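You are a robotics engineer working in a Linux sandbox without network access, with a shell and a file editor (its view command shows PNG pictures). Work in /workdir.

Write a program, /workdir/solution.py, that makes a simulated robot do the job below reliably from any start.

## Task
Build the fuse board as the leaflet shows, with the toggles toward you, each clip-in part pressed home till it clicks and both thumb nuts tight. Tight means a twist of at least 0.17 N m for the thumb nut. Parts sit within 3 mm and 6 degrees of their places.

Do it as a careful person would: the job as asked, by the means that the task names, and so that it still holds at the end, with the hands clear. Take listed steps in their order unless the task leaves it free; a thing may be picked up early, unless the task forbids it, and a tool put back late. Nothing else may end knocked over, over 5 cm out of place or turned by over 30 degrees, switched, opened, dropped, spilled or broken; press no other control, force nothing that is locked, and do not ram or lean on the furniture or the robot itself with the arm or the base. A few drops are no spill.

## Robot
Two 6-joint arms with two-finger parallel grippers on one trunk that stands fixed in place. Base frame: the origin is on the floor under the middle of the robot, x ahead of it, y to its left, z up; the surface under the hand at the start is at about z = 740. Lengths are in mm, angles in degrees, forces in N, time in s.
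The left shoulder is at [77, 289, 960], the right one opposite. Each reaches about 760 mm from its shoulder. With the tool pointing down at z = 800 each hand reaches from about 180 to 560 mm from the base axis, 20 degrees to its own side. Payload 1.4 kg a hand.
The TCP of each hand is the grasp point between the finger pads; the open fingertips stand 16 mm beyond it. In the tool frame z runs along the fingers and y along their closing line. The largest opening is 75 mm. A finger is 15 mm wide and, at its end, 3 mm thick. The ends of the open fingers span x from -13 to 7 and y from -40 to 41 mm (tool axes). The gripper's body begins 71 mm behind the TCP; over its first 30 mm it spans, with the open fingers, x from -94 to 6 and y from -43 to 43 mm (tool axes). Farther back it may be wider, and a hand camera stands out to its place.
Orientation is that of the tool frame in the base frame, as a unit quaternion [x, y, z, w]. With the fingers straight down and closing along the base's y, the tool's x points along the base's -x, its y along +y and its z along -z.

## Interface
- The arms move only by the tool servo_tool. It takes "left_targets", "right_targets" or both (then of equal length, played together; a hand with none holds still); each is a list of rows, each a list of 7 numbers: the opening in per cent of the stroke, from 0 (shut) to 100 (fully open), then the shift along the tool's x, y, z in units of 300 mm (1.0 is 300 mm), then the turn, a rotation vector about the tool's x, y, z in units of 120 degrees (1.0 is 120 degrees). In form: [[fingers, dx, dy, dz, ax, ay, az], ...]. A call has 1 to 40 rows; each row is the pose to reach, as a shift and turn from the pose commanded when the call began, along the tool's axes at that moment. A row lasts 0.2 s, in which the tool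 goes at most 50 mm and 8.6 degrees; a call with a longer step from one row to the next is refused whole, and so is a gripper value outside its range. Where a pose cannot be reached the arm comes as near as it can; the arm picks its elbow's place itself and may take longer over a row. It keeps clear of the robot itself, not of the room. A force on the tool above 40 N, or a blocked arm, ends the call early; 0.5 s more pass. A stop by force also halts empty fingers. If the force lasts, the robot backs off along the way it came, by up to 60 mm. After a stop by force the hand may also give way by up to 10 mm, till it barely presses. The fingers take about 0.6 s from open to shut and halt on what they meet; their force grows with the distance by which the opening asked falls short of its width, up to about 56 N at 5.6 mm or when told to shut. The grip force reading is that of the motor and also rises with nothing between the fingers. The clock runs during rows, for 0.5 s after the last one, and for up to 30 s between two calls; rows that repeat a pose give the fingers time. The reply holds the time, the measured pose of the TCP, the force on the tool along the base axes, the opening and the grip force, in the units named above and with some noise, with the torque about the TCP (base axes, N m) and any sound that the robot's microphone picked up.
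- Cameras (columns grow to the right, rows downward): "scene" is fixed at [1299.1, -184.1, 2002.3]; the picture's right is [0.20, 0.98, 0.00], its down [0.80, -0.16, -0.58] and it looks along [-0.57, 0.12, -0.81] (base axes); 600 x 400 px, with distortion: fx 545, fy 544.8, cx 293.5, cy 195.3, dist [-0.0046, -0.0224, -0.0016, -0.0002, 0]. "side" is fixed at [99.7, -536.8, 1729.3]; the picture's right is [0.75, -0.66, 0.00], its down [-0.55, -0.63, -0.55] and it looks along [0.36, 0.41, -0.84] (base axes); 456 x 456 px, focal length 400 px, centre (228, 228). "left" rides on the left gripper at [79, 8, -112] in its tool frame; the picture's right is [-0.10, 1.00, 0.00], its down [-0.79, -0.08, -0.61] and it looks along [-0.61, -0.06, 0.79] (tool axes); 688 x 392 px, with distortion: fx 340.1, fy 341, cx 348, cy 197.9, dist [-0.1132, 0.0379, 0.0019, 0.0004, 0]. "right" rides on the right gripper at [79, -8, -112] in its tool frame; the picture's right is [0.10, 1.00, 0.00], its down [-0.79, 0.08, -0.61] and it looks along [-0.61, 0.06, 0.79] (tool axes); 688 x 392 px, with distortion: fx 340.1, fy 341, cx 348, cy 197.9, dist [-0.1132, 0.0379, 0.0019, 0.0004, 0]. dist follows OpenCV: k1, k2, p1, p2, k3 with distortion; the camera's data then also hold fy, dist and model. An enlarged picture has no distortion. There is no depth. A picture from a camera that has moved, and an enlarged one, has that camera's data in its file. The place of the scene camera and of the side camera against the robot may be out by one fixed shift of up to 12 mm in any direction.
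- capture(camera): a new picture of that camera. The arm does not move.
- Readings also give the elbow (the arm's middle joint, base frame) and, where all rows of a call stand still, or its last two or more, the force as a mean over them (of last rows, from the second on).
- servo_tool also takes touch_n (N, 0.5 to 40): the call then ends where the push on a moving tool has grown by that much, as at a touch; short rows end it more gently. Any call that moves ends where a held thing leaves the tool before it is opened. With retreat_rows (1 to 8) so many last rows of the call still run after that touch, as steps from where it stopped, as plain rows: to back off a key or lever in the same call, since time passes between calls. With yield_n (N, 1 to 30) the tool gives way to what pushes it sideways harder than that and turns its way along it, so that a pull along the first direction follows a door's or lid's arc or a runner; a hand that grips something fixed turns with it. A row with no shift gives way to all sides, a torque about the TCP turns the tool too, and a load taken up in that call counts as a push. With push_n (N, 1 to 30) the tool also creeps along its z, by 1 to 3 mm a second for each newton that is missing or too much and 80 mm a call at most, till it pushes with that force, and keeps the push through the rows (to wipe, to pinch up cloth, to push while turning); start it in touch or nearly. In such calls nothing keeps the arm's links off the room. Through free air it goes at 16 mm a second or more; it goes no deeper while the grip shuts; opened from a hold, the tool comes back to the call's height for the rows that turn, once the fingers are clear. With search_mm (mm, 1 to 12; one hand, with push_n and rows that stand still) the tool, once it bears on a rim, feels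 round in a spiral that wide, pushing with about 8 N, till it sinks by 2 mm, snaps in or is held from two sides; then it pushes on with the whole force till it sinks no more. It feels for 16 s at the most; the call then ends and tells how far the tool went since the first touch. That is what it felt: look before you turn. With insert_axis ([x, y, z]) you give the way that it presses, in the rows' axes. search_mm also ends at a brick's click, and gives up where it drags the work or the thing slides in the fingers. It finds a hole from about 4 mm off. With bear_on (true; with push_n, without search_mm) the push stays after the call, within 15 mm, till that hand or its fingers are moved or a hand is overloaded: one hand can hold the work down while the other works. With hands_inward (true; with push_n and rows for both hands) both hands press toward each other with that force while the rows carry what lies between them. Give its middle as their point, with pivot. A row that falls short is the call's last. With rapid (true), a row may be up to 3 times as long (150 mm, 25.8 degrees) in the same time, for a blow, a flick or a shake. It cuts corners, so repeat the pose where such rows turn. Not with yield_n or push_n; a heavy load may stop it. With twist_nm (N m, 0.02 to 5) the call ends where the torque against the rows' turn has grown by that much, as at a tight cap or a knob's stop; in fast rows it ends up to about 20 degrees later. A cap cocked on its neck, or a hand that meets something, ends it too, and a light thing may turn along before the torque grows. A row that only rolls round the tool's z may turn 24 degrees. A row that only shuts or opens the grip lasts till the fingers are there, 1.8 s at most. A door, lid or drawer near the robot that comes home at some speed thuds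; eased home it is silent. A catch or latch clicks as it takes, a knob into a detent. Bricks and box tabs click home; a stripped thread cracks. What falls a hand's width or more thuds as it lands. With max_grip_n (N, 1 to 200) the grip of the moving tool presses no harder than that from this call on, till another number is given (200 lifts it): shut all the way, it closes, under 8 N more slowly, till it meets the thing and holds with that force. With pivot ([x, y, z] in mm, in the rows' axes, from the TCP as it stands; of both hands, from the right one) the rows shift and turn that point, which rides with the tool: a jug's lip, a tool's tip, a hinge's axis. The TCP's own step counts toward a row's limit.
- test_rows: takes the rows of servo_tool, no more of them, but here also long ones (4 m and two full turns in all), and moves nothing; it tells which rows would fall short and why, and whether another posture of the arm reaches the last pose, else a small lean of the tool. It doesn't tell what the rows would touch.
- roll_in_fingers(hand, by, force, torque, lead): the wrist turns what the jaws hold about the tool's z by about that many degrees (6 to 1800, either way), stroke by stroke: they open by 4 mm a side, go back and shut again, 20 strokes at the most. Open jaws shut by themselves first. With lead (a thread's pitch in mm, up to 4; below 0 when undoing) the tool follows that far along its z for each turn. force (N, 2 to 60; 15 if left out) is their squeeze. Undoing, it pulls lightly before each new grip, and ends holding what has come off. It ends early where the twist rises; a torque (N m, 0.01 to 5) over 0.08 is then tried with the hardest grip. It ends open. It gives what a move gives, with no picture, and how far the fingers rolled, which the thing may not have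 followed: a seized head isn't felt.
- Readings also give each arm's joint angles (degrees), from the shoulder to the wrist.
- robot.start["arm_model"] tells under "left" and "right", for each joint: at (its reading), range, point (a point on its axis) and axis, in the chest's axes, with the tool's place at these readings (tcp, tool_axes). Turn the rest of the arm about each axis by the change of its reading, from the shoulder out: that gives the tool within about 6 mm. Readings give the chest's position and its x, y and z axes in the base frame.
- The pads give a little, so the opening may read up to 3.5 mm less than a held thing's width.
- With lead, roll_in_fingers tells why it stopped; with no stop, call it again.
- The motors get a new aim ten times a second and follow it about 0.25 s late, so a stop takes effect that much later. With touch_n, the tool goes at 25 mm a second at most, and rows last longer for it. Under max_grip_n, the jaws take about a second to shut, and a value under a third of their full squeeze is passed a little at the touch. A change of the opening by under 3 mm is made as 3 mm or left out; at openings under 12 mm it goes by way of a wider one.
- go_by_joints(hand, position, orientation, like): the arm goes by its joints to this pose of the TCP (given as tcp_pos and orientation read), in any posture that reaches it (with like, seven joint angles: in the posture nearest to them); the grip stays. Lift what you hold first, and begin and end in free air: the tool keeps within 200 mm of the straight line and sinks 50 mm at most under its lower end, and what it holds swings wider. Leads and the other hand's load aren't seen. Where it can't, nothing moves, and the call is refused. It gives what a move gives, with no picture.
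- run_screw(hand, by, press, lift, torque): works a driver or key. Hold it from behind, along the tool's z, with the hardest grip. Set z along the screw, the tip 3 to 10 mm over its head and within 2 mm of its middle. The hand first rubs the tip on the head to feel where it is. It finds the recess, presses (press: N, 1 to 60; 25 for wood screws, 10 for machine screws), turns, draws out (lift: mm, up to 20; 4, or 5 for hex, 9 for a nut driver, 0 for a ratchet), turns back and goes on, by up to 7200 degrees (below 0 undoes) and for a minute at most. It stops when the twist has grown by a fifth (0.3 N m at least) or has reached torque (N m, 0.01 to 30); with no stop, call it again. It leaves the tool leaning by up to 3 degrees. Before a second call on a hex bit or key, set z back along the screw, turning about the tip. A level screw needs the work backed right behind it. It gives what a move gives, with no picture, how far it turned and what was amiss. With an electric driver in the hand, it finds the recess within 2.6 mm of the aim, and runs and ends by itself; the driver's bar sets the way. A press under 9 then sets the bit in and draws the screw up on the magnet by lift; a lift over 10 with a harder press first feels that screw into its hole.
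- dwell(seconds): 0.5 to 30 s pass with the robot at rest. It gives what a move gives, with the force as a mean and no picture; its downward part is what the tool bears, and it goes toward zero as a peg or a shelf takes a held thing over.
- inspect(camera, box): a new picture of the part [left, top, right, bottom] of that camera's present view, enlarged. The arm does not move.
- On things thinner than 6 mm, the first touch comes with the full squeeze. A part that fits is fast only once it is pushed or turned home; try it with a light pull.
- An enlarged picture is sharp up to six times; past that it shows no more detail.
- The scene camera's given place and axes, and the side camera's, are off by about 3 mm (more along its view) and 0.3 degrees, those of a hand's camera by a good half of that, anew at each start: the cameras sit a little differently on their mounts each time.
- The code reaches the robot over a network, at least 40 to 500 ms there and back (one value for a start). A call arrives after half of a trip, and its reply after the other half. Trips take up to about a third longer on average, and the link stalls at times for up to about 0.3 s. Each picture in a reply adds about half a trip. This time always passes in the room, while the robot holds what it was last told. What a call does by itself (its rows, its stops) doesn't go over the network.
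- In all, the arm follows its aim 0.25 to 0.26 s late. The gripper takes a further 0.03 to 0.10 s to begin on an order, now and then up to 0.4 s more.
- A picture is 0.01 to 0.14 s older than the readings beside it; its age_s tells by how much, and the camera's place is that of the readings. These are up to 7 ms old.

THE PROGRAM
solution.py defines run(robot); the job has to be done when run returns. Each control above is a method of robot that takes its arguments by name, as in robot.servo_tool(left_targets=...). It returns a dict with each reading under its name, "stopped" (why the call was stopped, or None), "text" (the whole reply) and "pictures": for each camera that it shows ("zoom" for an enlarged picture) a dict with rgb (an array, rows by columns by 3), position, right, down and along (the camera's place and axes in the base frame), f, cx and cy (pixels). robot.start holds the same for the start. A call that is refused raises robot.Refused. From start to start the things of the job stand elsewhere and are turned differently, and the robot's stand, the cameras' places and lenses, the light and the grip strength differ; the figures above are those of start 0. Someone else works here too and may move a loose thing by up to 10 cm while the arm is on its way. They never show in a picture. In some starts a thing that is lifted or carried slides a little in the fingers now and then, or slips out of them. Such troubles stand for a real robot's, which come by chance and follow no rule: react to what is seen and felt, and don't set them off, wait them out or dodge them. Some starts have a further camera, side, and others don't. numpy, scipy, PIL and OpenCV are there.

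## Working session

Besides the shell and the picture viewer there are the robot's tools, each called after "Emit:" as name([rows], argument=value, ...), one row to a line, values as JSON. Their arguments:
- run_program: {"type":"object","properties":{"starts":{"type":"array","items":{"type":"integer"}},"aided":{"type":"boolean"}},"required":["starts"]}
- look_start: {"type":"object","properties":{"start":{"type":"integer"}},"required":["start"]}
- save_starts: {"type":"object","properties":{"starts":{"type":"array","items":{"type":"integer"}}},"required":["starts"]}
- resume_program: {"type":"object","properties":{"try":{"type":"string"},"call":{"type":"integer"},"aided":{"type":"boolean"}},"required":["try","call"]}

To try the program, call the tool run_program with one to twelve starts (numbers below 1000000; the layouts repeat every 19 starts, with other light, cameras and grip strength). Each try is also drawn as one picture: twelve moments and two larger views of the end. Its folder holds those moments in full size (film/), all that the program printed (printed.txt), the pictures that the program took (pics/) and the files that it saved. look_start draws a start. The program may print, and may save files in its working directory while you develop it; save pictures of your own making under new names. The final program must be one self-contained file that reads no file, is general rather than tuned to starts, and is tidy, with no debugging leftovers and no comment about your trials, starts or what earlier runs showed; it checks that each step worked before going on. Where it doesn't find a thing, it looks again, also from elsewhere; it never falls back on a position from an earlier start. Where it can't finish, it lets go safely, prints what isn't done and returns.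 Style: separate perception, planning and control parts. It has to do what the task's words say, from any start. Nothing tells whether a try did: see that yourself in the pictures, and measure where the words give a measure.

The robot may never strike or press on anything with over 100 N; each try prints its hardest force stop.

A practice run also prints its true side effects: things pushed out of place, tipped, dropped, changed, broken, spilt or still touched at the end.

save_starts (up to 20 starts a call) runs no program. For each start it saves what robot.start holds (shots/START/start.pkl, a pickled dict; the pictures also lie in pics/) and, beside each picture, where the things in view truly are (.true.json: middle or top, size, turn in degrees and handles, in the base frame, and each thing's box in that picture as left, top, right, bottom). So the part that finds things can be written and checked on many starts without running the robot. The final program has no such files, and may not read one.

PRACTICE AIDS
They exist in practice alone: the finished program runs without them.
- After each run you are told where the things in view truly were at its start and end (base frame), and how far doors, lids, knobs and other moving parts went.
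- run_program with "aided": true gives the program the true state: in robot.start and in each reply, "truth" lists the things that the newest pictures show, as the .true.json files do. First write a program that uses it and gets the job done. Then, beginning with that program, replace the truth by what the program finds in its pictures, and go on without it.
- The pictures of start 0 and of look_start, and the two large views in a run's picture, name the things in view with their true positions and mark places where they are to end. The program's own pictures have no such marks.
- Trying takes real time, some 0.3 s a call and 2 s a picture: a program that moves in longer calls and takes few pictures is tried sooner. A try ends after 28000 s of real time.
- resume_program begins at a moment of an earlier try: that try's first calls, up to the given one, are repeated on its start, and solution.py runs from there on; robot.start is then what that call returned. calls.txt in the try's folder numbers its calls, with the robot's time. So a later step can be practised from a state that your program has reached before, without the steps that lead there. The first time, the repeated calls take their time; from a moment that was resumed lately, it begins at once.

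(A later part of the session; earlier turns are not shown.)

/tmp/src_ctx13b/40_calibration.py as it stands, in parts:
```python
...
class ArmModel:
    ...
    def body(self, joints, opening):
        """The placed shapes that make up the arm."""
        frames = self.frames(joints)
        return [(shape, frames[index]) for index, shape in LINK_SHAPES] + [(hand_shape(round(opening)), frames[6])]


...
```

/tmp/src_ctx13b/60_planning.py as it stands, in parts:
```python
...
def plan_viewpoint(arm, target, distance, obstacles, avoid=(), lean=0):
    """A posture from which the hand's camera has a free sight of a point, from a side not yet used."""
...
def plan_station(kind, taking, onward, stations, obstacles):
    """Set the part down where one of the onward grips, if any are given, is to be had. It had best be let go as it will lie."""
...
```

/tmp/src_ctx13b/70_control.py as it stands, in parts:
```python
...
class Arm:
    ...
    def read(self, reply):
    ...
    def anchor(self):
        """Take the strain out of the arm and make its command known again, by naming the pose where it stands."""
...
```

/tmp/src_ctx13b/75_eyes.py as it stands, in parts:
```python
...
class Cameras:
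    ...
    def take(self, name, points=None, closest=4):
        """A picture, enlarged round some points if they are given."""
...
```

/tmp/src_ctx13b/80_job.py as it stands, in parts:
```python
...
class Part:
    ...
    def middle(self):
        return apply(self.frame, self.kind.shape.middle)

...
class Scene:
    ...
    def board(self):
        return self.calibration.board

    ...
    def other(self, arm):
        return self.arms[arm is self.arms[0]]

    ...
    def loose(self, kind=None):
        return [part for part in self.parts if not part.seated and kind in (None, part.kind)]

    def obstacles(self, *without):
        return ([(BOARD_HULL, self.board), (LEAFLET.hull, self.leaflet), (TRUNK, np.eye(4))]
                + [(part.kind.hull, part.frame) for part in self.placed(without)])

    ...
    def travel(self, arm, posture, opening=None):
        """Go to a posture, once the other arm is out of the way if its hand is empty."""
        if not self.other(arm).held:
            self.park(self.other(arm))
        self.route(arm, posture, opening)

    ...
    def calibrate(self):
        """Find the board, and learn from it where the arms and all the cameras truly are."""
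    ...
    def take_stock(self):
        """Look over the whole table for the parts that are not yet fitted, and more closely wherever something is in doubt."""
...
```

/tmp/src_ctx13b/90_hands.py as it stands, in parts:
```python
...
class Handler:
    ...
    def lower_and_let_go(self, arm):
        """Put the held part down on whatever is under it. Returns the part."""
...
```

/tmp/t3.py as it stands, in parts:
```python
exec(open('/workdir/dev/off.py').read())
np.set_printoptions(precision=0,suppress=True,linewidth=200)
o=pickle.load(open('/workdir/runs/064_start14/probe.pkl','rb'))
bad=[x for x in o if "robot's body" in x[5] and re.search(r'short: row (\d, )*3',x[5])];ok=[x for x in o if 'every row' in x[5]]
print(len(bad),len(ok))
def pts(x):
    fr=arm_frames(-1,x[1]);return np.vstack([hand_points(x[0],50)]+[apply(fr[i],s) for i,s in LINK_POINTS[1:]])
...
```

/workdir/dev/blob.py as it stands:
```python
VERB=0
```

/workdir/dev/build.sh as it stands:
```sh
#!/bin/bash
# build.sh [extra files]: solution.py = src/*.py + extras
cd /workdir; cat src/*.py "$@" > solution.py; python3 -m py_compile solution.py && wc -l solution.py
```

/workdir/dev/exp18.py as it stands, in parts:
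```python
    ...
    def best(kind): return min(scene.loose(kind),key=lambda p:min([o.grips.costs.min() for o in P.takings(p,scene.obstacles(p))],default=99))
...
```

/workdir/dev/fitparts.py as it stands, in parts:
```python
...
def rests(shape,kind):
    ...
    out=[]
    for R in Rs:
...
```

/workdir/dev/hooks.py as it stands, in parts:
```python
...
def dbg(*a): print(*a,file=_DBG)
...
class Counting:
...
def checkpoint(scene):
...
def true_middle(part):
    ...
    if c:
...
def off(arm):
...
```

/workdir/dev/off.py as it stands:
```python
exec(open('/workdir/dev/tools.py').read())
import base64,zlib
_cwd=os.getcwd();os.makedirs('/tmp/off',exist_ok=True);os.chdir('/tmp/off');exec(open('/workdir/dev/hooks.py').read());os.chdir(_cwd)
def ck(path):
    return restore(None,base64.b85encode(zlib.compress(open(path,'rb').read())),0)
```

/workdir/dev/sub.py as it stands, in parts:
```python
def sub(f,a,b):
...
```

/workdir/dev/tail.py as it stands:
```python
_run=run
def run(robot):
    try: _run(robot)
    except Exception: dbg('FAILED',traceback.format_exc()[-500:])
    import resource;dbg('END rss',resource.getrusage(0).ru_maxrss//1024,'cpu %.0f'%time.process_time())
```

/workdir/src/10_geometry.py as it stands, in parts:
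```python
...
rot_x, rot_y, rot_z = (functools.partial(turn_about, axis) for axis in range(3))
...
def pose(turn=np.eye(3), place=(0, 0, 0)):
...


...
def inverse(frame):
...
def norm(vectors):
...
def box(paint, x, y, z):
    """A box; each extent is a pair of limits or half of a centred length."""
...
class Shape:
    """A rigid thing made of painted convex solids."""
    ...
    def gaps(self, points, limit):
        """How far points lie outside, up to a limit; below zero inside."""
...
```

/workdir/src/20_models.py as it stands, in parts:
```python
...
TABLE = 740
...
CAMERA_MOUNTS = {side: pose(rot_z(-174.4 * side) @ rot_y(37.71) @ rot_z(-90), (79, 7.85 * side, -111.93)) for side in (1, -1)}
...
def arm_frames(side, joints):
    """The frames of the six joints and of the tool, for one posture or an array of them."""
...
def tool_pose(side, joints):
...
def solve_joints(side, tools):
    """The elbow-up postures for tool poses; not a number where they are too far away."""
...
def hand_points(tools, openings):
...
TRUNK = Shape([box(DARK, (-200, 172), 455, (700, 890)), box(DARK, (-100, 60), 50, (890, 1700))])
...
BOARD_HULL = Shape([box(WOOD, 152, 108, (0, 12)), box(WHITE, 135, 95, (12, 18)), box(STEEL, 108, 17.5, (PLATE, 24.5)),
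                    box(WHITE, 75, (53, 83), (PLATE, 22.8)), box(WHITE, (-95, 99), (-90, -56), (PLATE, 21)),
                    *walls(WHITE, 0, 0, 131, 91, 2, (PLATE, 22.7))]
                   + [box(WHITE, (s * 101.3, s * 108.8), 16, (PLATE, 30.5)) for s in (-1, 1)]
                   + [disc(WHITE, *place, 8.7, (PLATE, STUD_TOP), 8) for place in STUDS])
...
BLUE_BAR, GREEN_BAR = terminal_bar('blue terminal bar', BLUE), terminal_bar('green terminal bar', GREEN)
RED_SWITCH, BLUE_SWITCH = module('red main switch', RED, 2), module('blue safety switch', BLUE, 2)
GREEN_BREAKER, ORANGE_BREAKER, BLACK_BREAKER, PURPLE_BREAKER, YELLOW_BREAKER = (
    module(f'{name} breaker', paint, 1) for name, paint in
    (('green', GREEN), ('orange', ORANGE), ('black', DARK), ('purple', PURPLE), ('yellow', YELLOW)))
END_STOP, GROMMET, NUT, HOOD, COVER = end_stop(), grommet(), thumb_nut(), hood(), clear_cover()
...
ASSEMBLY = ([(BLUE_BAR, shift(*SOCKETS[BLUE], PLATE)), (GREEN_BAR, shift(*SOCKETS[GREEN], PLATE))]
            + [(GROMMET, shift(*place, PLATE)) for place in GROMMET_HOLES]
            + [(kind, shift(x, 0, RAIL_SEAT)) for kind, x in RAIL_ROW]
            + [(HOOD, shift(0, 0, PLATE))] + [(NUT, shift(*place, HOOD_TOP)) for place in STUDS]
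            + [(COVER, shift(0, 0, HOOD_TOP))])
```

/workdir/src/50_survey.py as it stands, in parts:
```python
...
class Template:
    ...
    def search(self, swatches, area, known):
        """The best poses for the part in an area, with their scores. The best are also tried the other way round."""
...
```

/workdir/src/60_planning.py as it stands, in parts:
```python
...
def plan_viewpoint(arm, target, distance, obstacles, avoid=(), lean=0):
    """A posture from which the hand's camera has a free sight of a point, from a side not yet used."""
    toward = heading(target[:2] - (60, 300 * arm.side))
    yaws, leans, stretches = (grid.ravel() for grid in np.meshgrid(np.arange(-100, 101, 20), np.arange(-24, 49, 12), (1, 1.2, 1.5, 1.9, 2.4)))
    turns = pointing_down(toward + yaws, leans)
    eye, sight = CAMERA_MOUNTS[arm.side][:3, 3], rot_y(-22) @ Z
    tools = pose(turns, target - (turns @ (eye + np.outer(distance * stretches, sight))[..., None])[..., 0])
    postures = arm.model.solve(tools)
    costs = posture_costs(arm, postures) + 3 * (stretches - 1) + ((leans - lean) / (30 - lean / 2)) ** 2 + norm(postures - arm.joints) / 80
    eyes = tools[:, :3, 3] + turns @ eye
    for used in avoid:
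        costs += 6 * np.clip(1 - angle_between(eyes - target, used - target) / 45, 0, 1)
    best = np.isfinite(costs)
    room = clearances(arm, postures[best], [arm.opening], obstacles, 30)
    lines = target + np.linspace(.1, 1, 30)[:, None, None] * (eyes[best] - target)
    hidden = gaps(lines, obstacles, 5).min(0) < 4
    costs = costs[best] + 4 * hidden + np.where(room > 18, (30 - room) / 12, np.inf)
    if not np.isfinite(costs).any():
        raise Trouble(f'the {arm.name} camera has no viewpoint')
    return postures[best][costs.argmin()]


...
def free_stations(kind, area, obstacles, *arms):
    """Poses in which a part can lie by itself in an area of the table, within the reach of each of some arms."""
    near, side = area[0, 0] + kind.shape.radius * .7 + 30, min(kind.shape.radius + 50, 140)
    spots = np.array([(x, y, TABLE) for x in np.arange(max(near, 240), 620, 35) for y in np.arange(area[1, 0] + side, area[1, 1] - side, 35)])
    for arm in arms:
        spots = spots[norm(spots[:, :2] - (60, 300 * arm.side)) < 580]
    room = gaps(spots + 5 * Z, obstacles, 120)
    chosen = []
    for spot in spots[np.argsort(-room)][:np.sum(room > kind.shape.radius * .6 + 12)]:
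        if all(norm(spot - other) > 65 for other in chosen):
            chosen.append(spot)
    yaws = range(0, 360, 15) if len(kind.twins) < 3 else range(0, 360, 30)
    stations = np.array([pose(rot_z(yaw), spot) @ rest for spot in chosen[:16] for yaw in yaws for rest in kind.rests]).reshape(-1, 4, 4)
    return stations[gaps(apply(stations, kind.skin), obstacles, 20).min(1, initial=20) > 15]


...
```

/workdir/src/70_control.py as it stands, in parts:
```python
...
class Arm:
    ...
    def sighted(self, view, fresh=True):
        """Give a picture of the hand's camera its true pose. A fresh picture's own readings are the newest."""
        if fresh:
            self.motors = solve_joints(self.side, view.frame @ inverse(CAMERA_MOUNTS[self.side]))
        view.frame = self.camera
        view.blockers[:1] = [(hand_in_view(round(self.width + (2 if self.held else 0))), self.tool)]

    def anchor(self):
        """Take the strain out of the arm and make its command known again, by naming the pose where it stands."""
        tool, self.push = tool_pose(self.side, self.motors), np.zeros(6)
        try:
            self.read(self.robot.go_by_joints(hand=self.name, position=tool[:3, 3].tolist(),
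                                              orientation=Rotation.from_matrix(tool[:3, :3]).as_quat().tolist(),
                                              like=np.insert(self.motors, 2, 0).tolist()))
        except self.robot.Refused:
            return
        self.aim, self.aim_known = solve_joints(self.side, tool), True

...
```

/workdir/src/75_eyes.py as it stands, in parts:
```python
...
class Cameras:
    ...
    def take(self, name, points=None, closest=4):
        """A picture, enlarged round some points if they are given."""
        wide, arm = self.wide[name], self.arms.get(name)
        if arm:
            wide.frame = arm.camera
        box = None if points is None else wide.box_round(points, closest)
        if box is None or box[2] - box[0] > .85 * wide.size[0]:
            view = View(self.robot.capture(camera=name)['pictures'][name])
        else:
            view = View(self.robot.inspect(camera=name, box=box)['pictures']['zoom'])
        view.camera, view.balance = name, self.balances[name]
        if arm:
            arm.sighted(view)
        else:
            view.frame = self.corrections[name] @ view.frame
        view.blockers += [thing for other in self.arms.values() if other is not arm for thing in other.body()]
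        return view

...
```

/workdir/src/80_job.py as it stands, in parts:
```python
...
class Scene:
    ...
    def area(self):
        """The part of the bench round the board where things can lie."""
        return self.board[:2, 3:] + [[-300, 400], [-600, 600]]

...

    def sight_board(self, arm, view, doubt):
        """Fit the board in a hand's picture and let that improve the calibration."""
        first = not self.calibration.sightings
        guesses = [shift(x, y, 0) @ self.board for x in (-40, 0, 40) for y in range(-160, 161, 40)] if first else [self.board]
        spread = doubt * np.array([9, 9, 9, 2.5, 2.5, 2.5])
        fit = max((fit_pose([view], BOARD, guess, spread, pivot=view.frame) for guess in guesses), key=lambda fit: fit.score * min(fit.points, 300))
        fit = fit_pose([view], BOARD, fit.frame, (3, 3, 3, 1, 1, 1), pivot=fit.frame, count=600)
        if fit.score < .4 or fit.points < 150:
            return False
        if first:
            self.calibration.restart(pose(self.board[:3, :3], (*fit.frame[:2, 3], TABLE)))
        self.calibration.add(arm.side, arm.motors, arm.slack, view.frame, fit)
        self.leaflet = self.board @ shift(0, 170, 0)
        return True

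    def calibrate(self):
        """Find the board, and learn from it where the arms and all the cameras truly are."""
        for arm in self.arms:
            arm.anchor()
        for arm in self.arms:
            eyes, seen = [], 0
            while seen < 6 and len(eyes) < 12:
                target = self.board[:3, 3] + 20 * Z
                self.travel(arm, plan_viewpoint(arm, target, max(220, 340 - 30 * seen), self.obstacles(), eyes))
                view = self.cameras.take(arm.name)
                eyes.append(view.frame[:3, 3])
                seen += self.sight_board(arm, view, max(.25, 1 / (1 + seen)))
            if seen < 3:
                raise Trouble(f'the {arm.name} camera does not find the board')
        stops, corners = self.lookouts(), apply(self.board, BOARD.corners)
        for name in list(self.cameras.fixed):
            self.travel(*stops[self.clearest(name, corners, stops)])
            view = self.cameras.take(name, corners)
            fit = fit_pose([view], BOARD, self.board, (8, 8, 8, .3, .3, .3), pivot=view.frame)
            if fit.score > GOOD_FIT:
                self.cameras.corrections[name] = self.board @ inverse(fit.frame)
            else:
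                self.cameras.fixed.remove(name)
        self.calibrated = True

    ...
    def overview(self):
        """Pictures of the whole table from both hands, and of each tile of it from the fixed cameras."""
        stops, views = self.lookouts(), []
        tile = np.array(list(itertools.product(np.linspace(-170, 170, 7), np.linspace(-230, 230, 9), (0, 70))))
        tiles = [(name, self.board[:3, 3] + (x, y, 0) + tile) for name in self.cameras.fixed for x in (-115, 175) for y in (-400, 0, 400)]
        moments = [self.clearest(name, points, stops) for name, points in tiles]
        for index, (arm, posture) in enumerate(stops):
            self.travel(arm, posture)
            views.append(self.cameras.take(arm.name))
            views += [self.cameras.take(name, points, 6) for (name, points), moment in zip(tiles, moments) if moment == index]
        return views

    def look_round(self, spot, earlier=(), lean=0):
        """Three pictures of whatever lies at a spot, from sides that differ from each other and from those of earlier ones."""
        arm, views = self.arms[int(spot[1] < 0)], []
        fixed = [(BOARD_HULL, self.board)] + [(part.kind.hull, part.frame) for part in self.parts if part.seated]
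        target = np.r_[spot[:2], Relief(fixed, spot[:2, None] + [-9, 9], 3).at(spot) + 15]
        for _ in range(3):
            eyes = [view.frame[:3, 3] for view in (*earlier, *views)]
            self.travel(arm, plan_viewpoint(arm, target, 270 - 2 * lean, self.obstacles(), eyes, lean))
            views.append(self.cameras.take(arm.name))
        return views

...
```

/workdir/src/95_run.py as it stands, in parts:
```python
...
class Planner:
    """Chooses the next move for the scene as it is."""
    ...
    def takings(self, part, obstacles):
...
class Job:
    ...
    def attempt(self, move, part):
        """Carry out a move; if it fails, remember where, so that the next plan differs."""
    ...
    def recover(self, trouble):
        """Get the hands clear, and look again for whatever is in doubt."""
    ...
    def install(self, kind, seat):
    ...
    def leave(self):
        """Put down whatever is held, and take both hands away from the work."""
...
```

```bash
cd /workdir; cat >> /tmp/t3.py <<'E'
print('----')
tr=[(Shape([box(DARK,(-200,167),455,(803,885))]),np.eye(4))]
B=[x for x in bad if gaps(pts(x),tr,80).min()>13]
for ztop in (960,1000,1040):
    def r(x):
        p=hand_points(x[0],50);p=p[(p[:,2]<ztop)&(p[:,2]>880)];return norm(p[:,:2]-(60,-300)).min(initial=300)
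    print(ztop,np.sort([r(x) for x in B])[::-1],np.sort([r(x) for x in ok])[:24])
def r(x):
    fr=arm_frames(-1,x[1]);p=hand_points(x[0],50);a,b=fr[1,:3,3],fr[2,:3,3];t=np.clip((p-a)@(b-a)/264**2,0,1);return norm(p-a-t[:,None]*(b-a)).min()
print('upper',np.sort([r(x) for x in B])[::-1],np.sort([r(x) for x in ok])[:24])
E
python3 /tmp/t3.py | sed -n '/----/,$p'; grep -n "TRUNK" src/*.py; sed -n 20,70p src/55_fallen.py
```

```text
----
960 [140. 110.  74.  72.  71.  58.  52.  50.  45.  45.  41.  39.  31.  11.] [ 53.  71.  82.  83.  84.  84.  85.  85.  87.  89.  89.  91.  91.  91.  92.  93.  93.  96.  96.  96.  99. 101. 102. 102.]
1000 [81. 69. 68. 68. 58. 46. 36. 34. 33. 33. 30. 23. 23. 10.] [47. 51. 60. 69. 71. 71. 71. 73. 74. 76. 77. 77. 80. 80. 81. 84. 84. 85. 87. 87. 88. 89. 89. 90.]
1040 [80. 69. 68. 68. 58. 46. 36. 34. 26. 19. 16. 10. 10.  5.] [21. 28. 38. 44. 47. 51. 51. 55. 58. 67. 67. 68. 71. 73. 73. 74. 74. 76. 76. 77. 77. 77. 80. 80.]
upper [62. 52. 52. 50. 50. 29. 25. 20. 20. 19. 18. 12.  4.  4.] [36. 36. 45. 46. 50. 50. 51. 55. 56. 57. 59. 59. 59. 60. 60. 60. 62. 62. 65. 65. 65. 65. 65. 65.]
src/20_models.py:133:TRUNK = Shape([box(DARK, (-200, 172), 455, (700, 890)), box(DARK, (-100, 60), 50, (890, 1700))])
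src/80_job.py:65:        return ([(BOARD_HULL, self.board), (LEAFLET.hull, self.leaflet), (TRUNK, np.eye(4))]
src/80_job.py:171:        known = [(BOARD_HULL, self.board), (TRUNK, np.eye(4))] + [(part.kind.hull, part.frame) for part in seated]
    def at(self, points):
        cells = np.clip(np.round((points[..., :2] - self.origin) / self.cell).astype(int), 0, np.array(self.heights.shape) - 1)
        return self.heights[cells[..., 0], cells[..., 1]]


class Surprise(Swatch):
    """A view's colours, set against those that the known things would give it."""

    def __init__(self, view, known, area):
        super().__init__(view)
        height, width = self.codes.shape
        step = int(np.clip(view.f / (view.frame[2, 3] - TABLE) * 2.5, 3, 6))
        pixels = np.stack(np.meshgrid(np.arange(0, width, step), np.arange(0, height, step)), -1) + (step - 1) / 2
        distance, paint, _, owner = (values.reshape(*pixels.shape[:2], -1)[..., 0] for values in view.trace(known, pixels.reshape(-1, 2)))
        ground = view.on_plane(pixels, TABLE)[..., :2]
        beyond = (owner < 0) & np.any((ground < area[:, 0]) | (ground > area[:, 1] + (100, 0)), -1)

        def enlarged(image):
            return cv2.dilate(image.astype(np.float32), np.ones((3, 3))).repeat(step, 0).repeat(step, 1)[:height, :width]

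        self.codes[enlarged(beyond | np.isin(owner, [k for k, (shape, _) in enumerate(known) if shape is LEAFLET.shape])) > 0] = UNSEEN
        self.depths = enlarged(np.minimum(distance, 1e4))
        self.usual = functools.reduce(np.maximum, (enlarged(paint == each) * agreements()[each][self.codes] for each in np.unique(paint)))

    def judge(self, points, paints):
        """Whether some painted points can be seen, how well they agree with the picture, and how well the known things do there."""
        pixels = np.clip(self.view.project(points) + .5, 0, np.array(self.codes.shape[::-1]) - 1).astype(int)
        index = pixels[..., 1] * self.codes.shape[1] + pixels[..., 0]
        codes = self.codes.take(index)
        seen = (codes != UNSEEN) & (norm(points - self.view.frame[:3, 3]) < self.depths.take(index) + 2)
        return seen, agreements()[paints, codes], self.usual.take(index)


@functools.cache
def speckles(kind):
    """Points all over a kind of part with their normals and paints, and the share that each has in a score."""
    random, shape, hits = np.random.default_rng(0), kind.shape, []
    for eye in shape.middle + 1500 * unit(random.normal(size=(60, 3))):
        rays = unit(random.uniform(shape.low, shape.high, (400, 3)) - eye)
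        distance, paint, normal = shape.trace(eye, rays)
        hits.append(np.c_[eye + np.minimum(distance, 1e4)[:, None] * rays, normal, paint][np.isfinite(distance)])
    hits = random.permutation(np.vstack(hits))
    groups = [hits[hits[:, 6] == paint] for paint in np.unique(hits[:, 6])]
    sizes = np.array([np.sqrt(len(group) / len(hits)) + .4 * (group[0, 6] == kind.key) for group in groups])
    points, normals, paints = np.split(np.vstack([group[:int(150 * size / sizes.sum())] for group, size in zip(groups, sizes)]), (3, 6), 1)
    return points, normals, paints[:, 0].astype(int)


class Hunt:
    """Pictures in which one part is looked for among the known things."""
```

```bash
cd /workdir; cat > /tmp/t4.py <<'E'
exec(open('/tmp/t3.py').read().split("for xf,zb")[0])
tr=[(Shape([box(DARK,(-200,167),455,(803,885))]),np.eye(4))]
B=[x for x in bad if gaps(pts(x),tr,80).min()>13]
for z in (940,960,980):
    r=lambda x:norm(hand_points(x[0],50)-(60,-300,z)).min()
    print(z,np.sort([r(x) for x in B])[::-1],np.sort([r(x) for x in ok])[:24])
E
python3 /tmp/t4.py; grep -n "blockers" src/30_vision.py src/50_survey.py; grep -n "def trace" -A22 src/10_geometry.py | head -60; cat dev/det.py dev/par.sh; cat dev/sub.py
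```

```text
45 209
940 [86. 72. 72. 72. 60. 55. 52. 48. 46. 46. 43. 43. 36. 13.] [54. 70. 72. 74. 78. 81. 82. 82. 83. 83. 84. 85. 85. 86. 87. 88. 89. 89. 90. 91. 91. 93. 93. 93.]
960 [81. 72. 70. 68. 65. 49. 47. 40. 38. 37. 34. 33. 31. 11.] [53. 55. 57. 61. 69. 74. 75. 76. 77. 78. 78. 80. 80. 81. 81. 82. 83. 83. 84. 85. 86. 90. 90. 90.]
980 [82. 70. 70. 68. 68. 46. 37. 36. 35. 35. 31. 28. 24. 12.] [42. 46. 49. 52. 61. 62. 68. 71. 71. 71. 73. 75. 76. 77. 77. 78. 80. 81. 82. 83. 84. 86. 86. 87.]
src/30_vision.py:36:        self.blockers = []
src/30_vision.py:99:        things = [(shape, frame), *others, *view.blockers]
src/50_survey.py:46:        self.hide([*view.blockers, *known])
src/50_survey.py:185:    _, paint, _, owner = view.trace([(kind.shape, frame), *others, *view.blockers], pixels)
211:    def trace(self, eye, rays):
212-        """Distance, paint and surface normal where unit rays from the eye first hit."""
213-        distance, paint, normal = np.full(len(rays), np.inf), np.zeros(len(rays), int), np.zeros((len(rays), 3))
214-        offsets = self.centres - eye
215-        ray, solid = np.nonzero(norm(offsets) ** 2 - (rays @ offsets.T) ** 2 < self.radii ** 2)
216-        slope = np.einsum('nkc,nc->nk', self.planes[solid, :, :3], rays[ray]) + 1e-12
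217-        reach = -(self.planes @ np.r_[eye, 1])[solid] / slope
218-        entries = np.where(slope < 0, reach, -np.inf)
219-        entry, face = entries.max(1), entries.argmax(1)
220-        hits = np.nonzero((entry < np.where(slope > 0, reach, np.inf).min(1)) & (entry > 0))[0]
221-        hits = hits[np.argsort(-entry[hits])]
222-        distance[ray[hits]], paint[ray[hits]] = entry[hits], self.paints[solid[hits]]
223-        normal[ray[hits]] = self.planes[solid[hits], face[hits], :3]
224-        return distance, paint, normal
225-
226-
227:def trace(things, eye, rays):
228-    """Distance, paint, normal and index of the nearest of some placed shapes along unit rays from an eye."""
229-    best = [np.full(len(rays), np.inf), np.zeros(len(rays), int), np.zeros((len(rays), 3)), np.full(len(rays), -1)]
230-    for index, (shape, frame) in enumerate(things):
231-        start, local = apply(inverse(frame), eye), rays @ frame[:3, :3]
232-        offset = shape.middle - start
233-        near = np.nonzero(offset @ offset - (local @ offset) ** 2 < shape.radius ** 2)[0]
234-        for chunk in np.array_split(near, len(near) // 8000 + 1) if len(near) else ():
235-            distance, paint, normal = shape.trace(start, local[chunk])
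236-            nearer = distance < best[0][chunk]
237-            for store, values in zip(best, (distance, paint, normal, np.full(len(chunk), index))):
238-                store[chunk[nearer]] = values[nearer]
239-    return best
exec(open('/workdir/dev/tools.py').read())
CORE=np.array([(x,y,TABLE) for x in np.linspace(240,700,20) for y in np.linspace(-480,480,41)])
def rebalance(V,B):
    known=[(BOARD_HULL,B),(TRUNK,np.eye(4))]
    for name in {v.name for v in V}:
        bal=wood_balance(np.vstack([v.lookup(v.raw,v.project(CORE[Swatch(v,known).at(CORE)!=UNSEEN])).reshape(-1,3) for v in V if v.name==name]))
        for v in V:
            if v.name==name: v.balance=bal
ORDER=[HOOD,RED_SWITCH,BLUE_SWITCH,PURPLE_BREAKER,ORANGE_BREAKER,GREEN_BREAKER,YELLOW_BREAKER,GREEN_BAR,BLUE_BAR,BLACK_BREAKER,GROMMET,NUT,END_STOP,COVER]
if __name__=='__main__':
  for s in map(int,sys.argv[1:]):
    V,B=survey_data(s);t=time.time()
    if os.environ.get('NOSIDE'): V=[v for v in V if v.name!='side']
    rebalance(V,B);S=Survey(V,[(BOARD_HULL,B),(TRUNK,np.eye(4))])
    LF=find_leaflet(S.best_views(LEAFLET.shape,B@shift(0,225,0),5),B);S.accept(LEAFLET,LF);area=B[:2,3:]+[[-300,400],[-600,600]]
    print(s,(LF[:2,3]-B[:2,3]).round(),round(heading(LF[:3,0])),'%.0fs'%(time.time()-t),end=' ');found=[(LEAFLET,LF)]
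    R=S.find_all([k for k,_ in ASSEMBLY],area);found+=[r[:2] for r in R]
    for k in ORDER:
        tr=true_of(s,k);txt=[]
        for kk,T,sc in R:
            if kk is not k: continue
            m=apply(T,k.shape.middle);e=min([norm(m-t['centre']) for t in tr]) if tr else -1
            txt.append('%d'%(sc*100)+('(%d%s)'%(e,'!!!'*int(e>8)) if e>5 else ''))
        txt+=['NONE']*(COUNT[k]-len(txt))
        if os.environ.get('FP'): txt.append('f%d'%(S.find(k,area)[0]*100))
        print(k.name[:2]+k.name.split()[-1][:2],'/'.join(txt),end=' ')
    import resource;print('strange',[tuple(p[:2].round().astype(int).tolist()) for p in S.strange_spots(area)][:4],'rss',resource.getrusage(0).ru_maxrss//1024,end=' ')
    print('%.0fs'%(time.time()-t),flush=True);pickle.dump([(k.name,T) for k,T in found],open(f'dev/data/found{s}.pkl','wb'))
    v=View(pickle.load(open(f'shots/{s%19}/start.pkl','rb'))['pictures']['scene']);v.frame=V[0].frame;v.balance=V[0].balance;im=bgr(v)
    for k,T in found: wire(im,v,k.hull if k is not LEAFLET else k.shape,T,(0,0,255) if k in(COVER,NUT,LEAFLET) else (0,255,0))
    cv2.imwrite(f'/tmp/lab{s}.png',im)
#!/bin/bash
export OMP_NUM_THREADS=1 OPENBLAS_NUM_THREADS=1
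(python3 $1 1 0 3 4 7 8 > /tmp/l1.txt 2>&1 & python3 $1 9 10 14 15 17 > /tmp/l2.txt 2>&1; wait); cat /tmp/l1.txt /tmp/l2.txt
def sub(f,a,b):
    f=f if '/' in f else __import__('glob').glob('/workdir/src/%s*'%f)[0]
    s=open(f).read();assert s.count(a)==1,(f,a,s.count(a));open(f,'w').write(s.replace(a,b))
def between(f,a,b,new):
    f=f if '/' in f else __import__('glob').glob('/workdir/src/%s*'%f)[0]
    s=open(f).read();assert s.count(a)==1,(f,a,s.count(a));i=s.index(a);j=s.index(b,i+1) if b else len(s);open(f,'w').write(s[:i]+new+s[j:])
```

```bash
cd /workdir; python3 - <<'E'
exec(open('dev/sub.py').read())
sub('20',"box(DARK, (-200, 172), 455, (700, 890))","box(DARK, (-200, 175), 455, (792, 890))")
sub('60',"""    eyes = tools[:, :3, 3] + turns @ eye
""","""    costs += 20 * np.clip(1 - norm(hand_points(tools, arm.opening) - (60, 300 * arm.side, 945)).min(1) / 110, 0, .4)     # its own shoulder
    eyes = tools[:, :3, 3] + turns @ eye
""")
sub('60',"area[0, 0] + kind.shape.radius * .7 + 30","area[0, 0] + kind.shape.radius * .7 + 85")
sub('70',"""        if fresh:
            self.motors = solve_joints(self.side, view.frame @ inverse(CAMERA_MOUNTS[self.side]))
""","""        motors = solve_joints(self.side, view.frame @ inverse(CAMERA_MOUNTS[self.side])) if fresh else self.motors
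        if np.isfinite(motors).all():
            self.motors = motors
""")
sub('70',"""        tool, self.push = tool_pose(self.side, self.motors), np.zeros(6)
""","""        motors, self.push = self.motors, np.zeros(6)
        tool = tool_pose(self.side, motors)
""")
sub('70',"like=np.insert(self.motors, 2, 0)","like=np.insert(motors, 2, 0)")
sub('70',"self.aim, self.aim_known = solve_joints(self.side, tool), True","self.aim, self.aim_known = motors.copy(), True")
sub('75',"view.blockers += [thing for other in self.arms.values() if other is not arm for thing in other.body()]",
 "view.blockers += [(TRUNK, np.eye(4))] + [thing for other in self.arms.values() if other is not arm for thing in other.body()]")
sub('80',"[[-300, 400], [-600, 600]]","[[-355, 400], [-600, 600]]")
sub('80',"known = [(BOARD_HULL, self.board), (TRUNK, np.eye(4))] + ","known = [(BOARD_HULL, self.board)] + ")
sub('80',"""    def sight_board(self""","""    def look_from(self, arm, posture):
        \"\"\"A picture from a posture, or from as near to it as the arm gets.\"\"\"
        try:
            self.travel(arm, posture)
        except Lost:
            raise
        except Trouble:
            for each in self.arms:
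                each.anchor()
        return self.cameras.take(arm.name)

    def sight_board(self""")
sub('80',"""                self.travel(arm, plan_viewpoint(arm, target, max(220, 340 - 30 * seen), self.obstacles(), eyes))
                view = self.cameras.take(arm.name)
""","""                view = self.look_from(arm, plan_viewpoint(arm, target, max(220, 340 - 30 * seen), self.obstacles(), eyes))
""")
sub('80',"""            self.travel(arm, posture)
            views.append(self.cameras.take(arm.name))
""","""            views.append(self.look_from(arm, posture))
""")
sub('80',"""            self.travel(arm, plan_viewpoint(arm, target, 270 - 2 * lean, self.obstacles(), eyes, lean))
            views.append(self.cameras.take(arm.name))
""","""            views.append(self.look_from(arm, plan_viewpoint(arm, target, 270 - 2 * lean, self.obstacles(), eyes, lean)))
""")
E
grep -n "class Lost" -A8 src/*.py; grep -n "nan\b\|isfinite" src/[4579]*.py | cut -c1-160
cat > dev/exp31.py <<'E'
def run(robot):
    robot=Counting(robot);scene=Scene(robot);scene.calibrate();scene.take_stock();checkpoint(scene);job=Job(scene)
    edge=scene.board[0,3]-350
    for kind,side,x in ((END_STOP,-1,182),(GROMMET,1,172)):
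        arm=scene.arms[side<0];best=None
        for part in scene.loose(kind):
            ob=scene.obstacles(part);tk=[t for t in job.planner.takings(part,ob) if t.arm is arm]
            st=np.array([pose(rot_z(y),(max(x,edge)+dx,300*side+dy,TABLE))@kind.rests[-1] for y in range(0,360,30) for dy in (0,-60) for dx in (0,)])
            m=tk and plan_station(kind,tk[0],None,st,ob)
            if m and (not best or m.cost<best[0].cost): best=(m,part)
        if not best: dbg('no plan',kind.name);continue
        try: job.attempt(*best)
        except Exception as e:
            job.recover(e)
            if scene.holder: job.hands.lower_and_let_go(scene.holder)
    scene.parts=[];scene.take_stock()
    for kind,seat in [(k,s) for k,s in ASSEMBLY if k is END_STOP][:1]+[(k,s) for k,s in ASSEMBLY if k is GROMMET][:1]:
        part=min(scene.loose(kind),key=lambda p:p.middle[0]);dbg('NEAR',part.middle,true_middle(part));scene.search(part)
        old=scene.loose;scene.loose=lambda k=None:[p for p in old(k) if k is None or p is part]
        try: job.install(kind,seat)
        except Exception as e: dbg('GAVE UP',e)
        scene.loose=old
    job.leave()
E
dev/build.sh dev/hooks.py dev/exp31.py dev/blob.py dev/tail.py; sed -i 's/\[\[-300,400\]/[[-355,400]/' dev/det.py
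```

```text
src/10_geometry.py:29:class Lost(Trouble):
src/10_geometry.py-30-    """A part is not where it was thought to be."""
src/10_geometry.py-31-
src/10_geometry.py-32-    def __init__(self, part, how):
src/10_geometry.py-33-        super().__init__(f'the {part.kind.name} {how}')
src/10_geometry.py-34-        self.part = part
src/10_geometry.py-35-
src/10_geometry.py-36-
src/10_geometry.py-37-# ======================================================================================
src/40_calibration.py:44:        return np.nan_to_num(np.minimum(joints - self.limits[:, 0], self.limits[:, 1] - joints), nan=-90)
src/50_survey.py:75:            hit = np.isfinite(distance)
src/55_fallen.py:60:        hits.append(np.c_[eye + np.minimum(distance, 1e4)[:, None] * rays, normal, paint][np.isfinite(distance)])
src/70_control.py:105:        if np.isfinite(motors).all():
3047 solution.py
```

Emit:
run_program(starts=[242,0], aided=true)

```text
start 242: the program ran to its end; ended at 558 s after 279 calls; force stops 0; side effects: none; picture: runs/065_start242/film.png
truly, at the start (base frame, mm): fuse board hood middle [671.0, 312.0, 772.0], turned -10.0 degrees; red toggle main switch middle [580.0, -283.0, 758.0], turned -88.0 degrees; blue toggle safety switch middle [420.0, -555.0, 758.0], turned -53.0 degrees; green toggle breaker middle [502.0, -398.0, 776.0], turned -97.0 degrees; orange toggle breaker middle [521.0, -212.0, 776.0], turned -89.0 degrees; black toggle breaker middle [484.0, -441.0, 776.0], turned -93.0 degrees; black toggle breaker middle [604.0, -434.0, 776.0], turned -100.0 degrees; purple toggle breaker middle [470.0, -290.0, 776.0], turned -117.0 degrees; yellow toggle breaker middle [577.0, -492.0, 776.0], turned -85.0 degrees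; end stop middle [301.0, -432.0, 745.0], turned 59.0 degrees; end stop middle [317.0, -139.0, 745.0], turned -136.0 degrees; blue terminal bar middle [803.0, -370.0, 747.0], turned 140.0 degrees; green terminal bar middle [387.0, -292.0, 747.0], turned -95.0 degrees; cable grommet middle [399.0, 303.0, 752.0], turned 0.0 degrees; cable grommet middle [436.0, 412.0, 752.0], turned -1.0 degrees; cable grommet middle [274.0, 302.0, 752.0], turned 154.0 degrees
truly, at the end (base frame, mm): fuse board hood middle [671.0, 312.0, 772.0], turned -10.0 degrees; red toggle main switch middle [580.0, -283.0, 758.0], turned -88.0 degrees; blue toggle safety switch middle [420.0, -555.0, 758.0], turned -53.0 degrees; green toggle breaker middle [502.0, -398.0, 776.0], turned -97.0 degrees; orange toggle breaker middle [521.0, -212.0, 776.0], turned -89.0 degrees; black toggle breaker middle [484.0, -441.0, 776.0], turned -93.0 degrees; black toggle breaker middle [604.0, -434.0, 776.0], turned -100.0 degrees; purple toggle breaker middle [470.0, -290.0, 776.0], turned -117.0 degrees; yellow toggle breaker middle [577.0, -492.0, 776.0], turned -85.0 degrees; end stop middle [485.0, 46.0, 777.0], turned -90.0 degrees; end stop middle [317.0, -139.0, 745.0], turned -136.0 degrees; blue terminal bar middle [803.0, -370.0, 747.0], turned 140.0 degrees; green terminal bar middle [387.0, -292.0, 747.0], turned -95.0 degrees; cable grommet middle [399.0, 303.0, 752.0], turned 0.0 degrees; cable grommet middle [436.0, 412.0, 752.0], turned -1.0 degrees; cable grommet middle [553.0, 10.0, 770.0], turned -165.0 degrees

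start 0: the program ran to its end; ended at 508 s after 269 calls; force stops 0; side effects: none; picture: runs/065_start0/film.png
truly, at the start (base frame, mm): fuse board hood middle [681.0, 383.0, 772.0], turned -62.0 degrees; red toggle main switch middle [704.0, -395.0, 758.0], turned 148.0 degrees; blue toggle safety switch middle [370.0, -521.0, 758.0], turned -96.0 degrees; green toggle breaker middle [506.0, -345.0, 776.0], turned -84.0 degrees; orange toggle breaker middle [446.0, -208.0, 776.0], turned -77.0 degrees; black toggle breaker middle [481.0, -397.0, 776.0], turned -81.0 degrees; black toggle breaker middle [588.0, -390.0, 776.0], turned -90.0 degrees; purple toggle breaker middle [438.0, -269.0, 776.0], turned -67.0 degrees; yellow toggle breaker middle [462.0, -446.0, 776.0], turned -97.0 degrees; end stop middle [600.0, -248.0, 745.0], turned -64.0 degrees; end stop middle [532.0, -199.0, 745.0], turned 172.0 degrees; blue terminal bar middle [273.0, -298.0, 747.0], turned -94.0 degrees; green terminal bar middle [338.0, -160.0, 747.0], turned -74.0 degrees; cable grommet middle [292.0, 272.0, 752.0], turned 15.0 degrees; cable grommet middle [250.0, 376.0, 752.0], turned 55.0 degrees; cable grommet middle [357.0, 4.0, 752.0], turned 35.0 degrees
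truly, at the end (base frame, mm): fuse board hood middle [681.0, 383.0, 772.0], turned -62.0 degrees; red toggle main switch middle [704.0, -395.0, 758.0], turned 148.0 degrees; blue toggle safety switch middle [370.0, -521.0, 758.0], turned -96.0 degrees; green toggle breaker middle [506.0, -345.0, 776.0], turned -84.0 degrees; orange toggle breaker middle [446.0, -208.0, 776.0], turned -77.0 degrees; black toggle breaker middle [481.0, -397.0, 776.0], turned -81.0 degrees; black toggle breaker middle [588.0, -390.0, 776.0], turned -90.0 degrees; purple toggle breaker middle [438.0, -269.0, 776.0], turned -67.0 degrees; yellow toggle breaker middle [462.0, -446.0, 776.0], turned -97.0 degrees; end stop middle [600.0, -248.0, 745.0], turned -64.0 degrees; end stop middle [485.0, 96.0, 777.0], turned -90.0 degrees; blue terminal bar middle [273.0, -298.0, 747.0], turned -94.0 degrees; green terminal bar middle [338.0, -160.0, 747.0], turned -74.0 degrees; cable grommet middle [292.0, 272.0, 752.0], turned 15.0 degrees; cable grommet middle [553.0, 60.0, 770.0], turned -58.0 degrees; cable grommet middle [357.0, 4.0, 752.0], turned 35.0 degrees
```

```bash
cd /workdir; for s in 242 0; do echo == $s; grep -E "^(MOVE|TROUBLE|NEAR|GAVE|no plan|stock|FAILED|END)|search|hunt|out of reach" runs/065_start$s/dbg.txt | cut -c1-190; done
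```

```text
== 242
stock [('hoho', 670, 312), ('clco', 461, 263), ('resw', 579, -283), ('blsw', 418, -556), ('pubr', 468, -290), ('orbr', 519, -212), ('grbr', 500, -399), ('blbr', 482, -441), ('yebr', 575, -49
MOVE end stop right set down 7.2 at [ 299. -432.] grip [-15.4   0.    6.9] [0.9 0.  0.5] [-0.5  0.   0.9] 48.0 goal [ 200.  -300.   744.9] 41s
no plan grommet
stock [('hoho', 670, 312), ('clco', 461, 263), ('resw', 579, -283), ('blsw', 418, -556), ('pubr', 468, -290), ('orbr', 519, -212), ('grbr', 500, -399), ('blbr', 482, -442), ('yebr', 575, -49
NEAR [ 178.2 -300.1  744.9] TRUE-est [2.8 0.1 0.1] tilt 90 yaw 180.0
    hunt end stop 0.51 (array([ 177.6, -299.6,  744.9]), array([-1., -0., -0.]))
    search end stop [ 178. -300.  745.] -> [ 178. -300.  745.] [-1. -0. -0.] TRUE-est [ 3.4 -0.4  0.1] tilt 90 yaw 180.0
MOVE end stop right set down 11.1 at [ 178. -300.] grip [-14.8   0.   14.3] [0.8 0.  0.6] [-0.6  0.   0.8] 48.0 goal [ 240.  -412.   744.9] 34s
MOVE end stop right set down 5.8 at [ 239. -430.] grip [-14.8   0.   27.9] [ 0.8  0.  -0.6] [-0.6  0.  -0.8] 48.0 goal [345. 200. 740.] 5s
MOVE end stop left seat 1.4 at [344. 202.] grip [ 0.  -3.3 37.4] [ 0.   0.3 -1. ] [ 0.  -1.  -0.3] 9.8 goal [483.7  44.7 758.4] 3s
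NEAR [272.7 302.1 752.4] TRUE-est [ 1.3 -0.1 -0.4] tilt 0 yaw 154.0
    hunt grommet 0.51 (array([272.5, 302.7, 752.5]), array([ 0., -0.,  1.]))
    search grommet [273. 302. 752.] -> [273. 303. 753.] [ 0. -0.  1.] TRUE-est [ 1.5 -0.7 -0.5] tilt 0 yaw 154.0
MOVE grommet left seat 5.5 at [273. 303.] grip [ 5.4  0.  25.5] [-0.5  0.  -0.9] [ 0.9  0.  -0.5] 28 goal [551.6   9.6 756.8] 6s
END rss 362 cpu 91
== 0
stock [('hoho', 678, 384), ('clco', 466, 281), ('resw', 705, -395), ('blsw', 371, -523), ('grbr', 506, -345), ('orbr', 445, -208), ('pubr', 436, -270), ('yebr', 463, -446), ('blbr', 480, -39
no plan end stop
no plan grommet
stock [('hoho', 679, 384), ('clco', 466, 281), ('resw', 705, -395), ('blsw', 371, -523), ('grbr', 506, -345), ('orbr', 445, -208), ('yebr', 464, -446), ('pubr', 437, -270), ('blbr', 480, -39
NEAR [ 532.2 -198.6  744.7] TRUE-est [-0.2 -0.4  0.3] tilt 90 yaw 172.0
    hunt end stop 0.49 (array([ 531.4, -199.2,  744.9]), array([-1.,  0.,  0.]))
    search end stop [ 532. -199.  745.] -> [ 531. -199.  745.] [-1.  0.  0.] TRUE-est [0.6 0.2 0.1] tilt 90 yaw 172.0
MOVE end stop right set down 9.9 at [ 531. -199.] grip [-14.7   0.   21.2] [ 1.   0.  -0.1] [0.1 0.  1. ] 48.0 goal [ 249.  -468.9  744.9] 72s
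MOVE end stop right set down 7.3 at [ 240. -484.] grip [-14.8   0.   36.4] [ 0.8  0.  -0.6] [-0.6  0.  -0.8] 48.0 goal [240.  250.5 740. ] 6s
MOVE end stop left seat 1.2 at [240. 251.] grip [-2.2  0.  23.5] [ 0.1  0.  -1. ] [-1.   0.  -0.1] 48.0 goal [484.   95.2 758.4] 2s
NEAR [248.2 374.5 752.5] TRUE-est [ 1.8  1.5 -0.5] tilt 0 yaw 55.0
    hunt grommet 0.63 (array([246.6, 375.3, 752.5]), array([ 0., -0.,  1.]))
    search grommet [248. 374. 752.] -> [247. 375. 753.] [ 0. -0.  1.] TRUE-est [ 3.4  0.7 -0.5] tilt 0 yaw 55.0
MOVE grommet left seat 4.7 at [247. 375.] grip [-4.4  0.  26.1] [ 0.4  0.  -0.9] [-0.9  0.  -0.4] 28 goal [552.2  60.4 756.9] 7s
END rss 364 cpu 91
```

```bash
cd /workdir; ls runs/065_start0/*.pkl | tr '\n' ' '; cat > /tmp/t5.py <<'E'
exec(open('/workdir/dev/off.py').read())
import glob
sc=ck(sorted(glob.glob('/workdir/runs/065_start0/ck*.pkl'),key=lambda f:int(f.split('ck')[-1][:-4]))[0]);pl=Planner(sc)
for kind,rests in ((GROMMET,[0]),(NUT,[0]),(END_STOP,[1]),(BLUE_BAR,[0]),(GREEN_BREAKER,[0]),(RED_SWITCH,[1])):
  for r in rests:
    out=[]
    for y in (0,150,300,450):
      row=''
      for x in (150,165,180,195,210,225,240):
        n=0
        for yaw in ((0,) if kind.round else (0,60,120,210)):
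            p=Part(kind,pose(rot_z(yaw),(x,y,TABLE))@kind.rests[r]);sc.parts=[p]
            n+=bool(pl.takings(p,sc.obstacles(p)))
        row+=str(n)
      out.append('y%d:%s'%(y,row))
    print(kind.name,r,*out,flush=True)
E
time python3 /tmp/t5.py
```

```text
runs/065_start0/ck138.pkl runs/065_start0/ck192.pkl runs/065_start0/ck225.pkl runs/065_start0/ck234.pkl runs/065_start0/ck83.pkl runs/065_start0/survey129.pkl runs/065_start0/survey83.pkl grommet 0 y0:0011111 y150:0011111 y300:0011111 y450:0011111
thumb nut 0 y0:0011111 y150:0011111 y300:0011111 y450:0011111
end stop 1 y0:0122444 y150:0122444 y300:0122444 y450:3444444
blue terminal bar 0 y0:2224444 y150:2224444 y300:2224444 y450:4444444
green breaker 0 y0:2244444 y150:2244444 y300:2244444 y450:4444444
red main switch 1 y0:2344444 y150:2344444 y300:2344444 y450:4444444
real	7m54.171s
user	15m20.091s
sys	0m0.314s
```

```bash
cd /workdir; time NOSIDE=1 timeout 400 dev/par.sh dev/det.py | grep -o -E "^[0-9]+ |[a-z]{4} [0-9/]*\([0-9]+!*\)[^ ]*|[a-z]{4} [0-9/]*NONE|strange.*rss|Error.*" | tr '\n' ' ' | sed 's/rss/\n/g'; dev/build.sh; python3 dev/unused.py; awk 'length>160' solution.py | wc -l
```

```text
1  enst 61(6)/56 strange [(610, -635), (762, 73), (870, -635), (162, -559)] 
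 0  strange [(505, -587), (641, -447), (445, -499), (609, -587)] 
 3  strange [(556, -583), (492, -499), (696, -451), (660, -583)] 
 4  strange [(642, -496), (438, -548), (506, -628), (606, -636)] 
 7  yebr 52(5) strange [(651, -534), (551, -534), (491, -446), (623, -434)] 
 8  strange [(505, -578), (605, -586), (541, -518), (145, -506)] 
 9  strange [(556, -527), (492, -447), (652, -535), (212, -455)] 
 10  hoho 59(5) blsw 64(6) grbr 49(5) yebr 61(5) grba 52(6) blbr 53/NONE enst 56(10!!!)/69 strange [(473, -548), (501, -680), (601, -688), (145, -604)] 
 14  strange [(506, -629), (602, -637), (158, -557), (638, -477)] 
 15  strange [(778, 101), (698, 113), (690, 25), (506, -635)] 
 17  strange [(505, -534), (441, -450), (861, -534), (665, -418)] 
 2909 solution.py
longest [143, 144, 145, 145, 148, 151, 152, 153] over 150: 3
[]
0
real	1m52.967s
user	3m24.306s
sys	0m0.761s
```

```bash
cd /workdir; sed 's/\[\[-355,400\]/[[-300,400]/' dev/det.py > /tmp/det_old.py; (NOSIDE=1 python3 /tmp/det_old.py 10 | cut -c1-330 & NOSIDE=1 python3 dev/det.py 10 | cut -c1-330; wait); cp -r src /tmp/src_ctx14
```

```text
10 [260. -68.] -90 6s hoho 59(5) resw 59 blsw 65(6) pubr 63 orbr 60 grbr 49(5) yebr 62(5) grba 52(6) blba 61 blbr 53/44 grgr 83/60/57 thnu 72/61 enst 69/58 clco 67 strange [(500, -680), (604, -688), (872, -688), (424, -608)] rss 332 40s
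10 [260. -68.] -90 6s hoho 59(5) resw 59 blsw 64(6) pubr 63 orbr 60 grbr 49(5) yebr 61(5) grba 52(6) blba 61 blbr 53/NONE grgr 83/60/57 thnu 72/60 enst 56(10!!!)/69 clco 62 strange [(473, -548), (501, -680), (601, -688), (145, -604)] rss 332 41s
```

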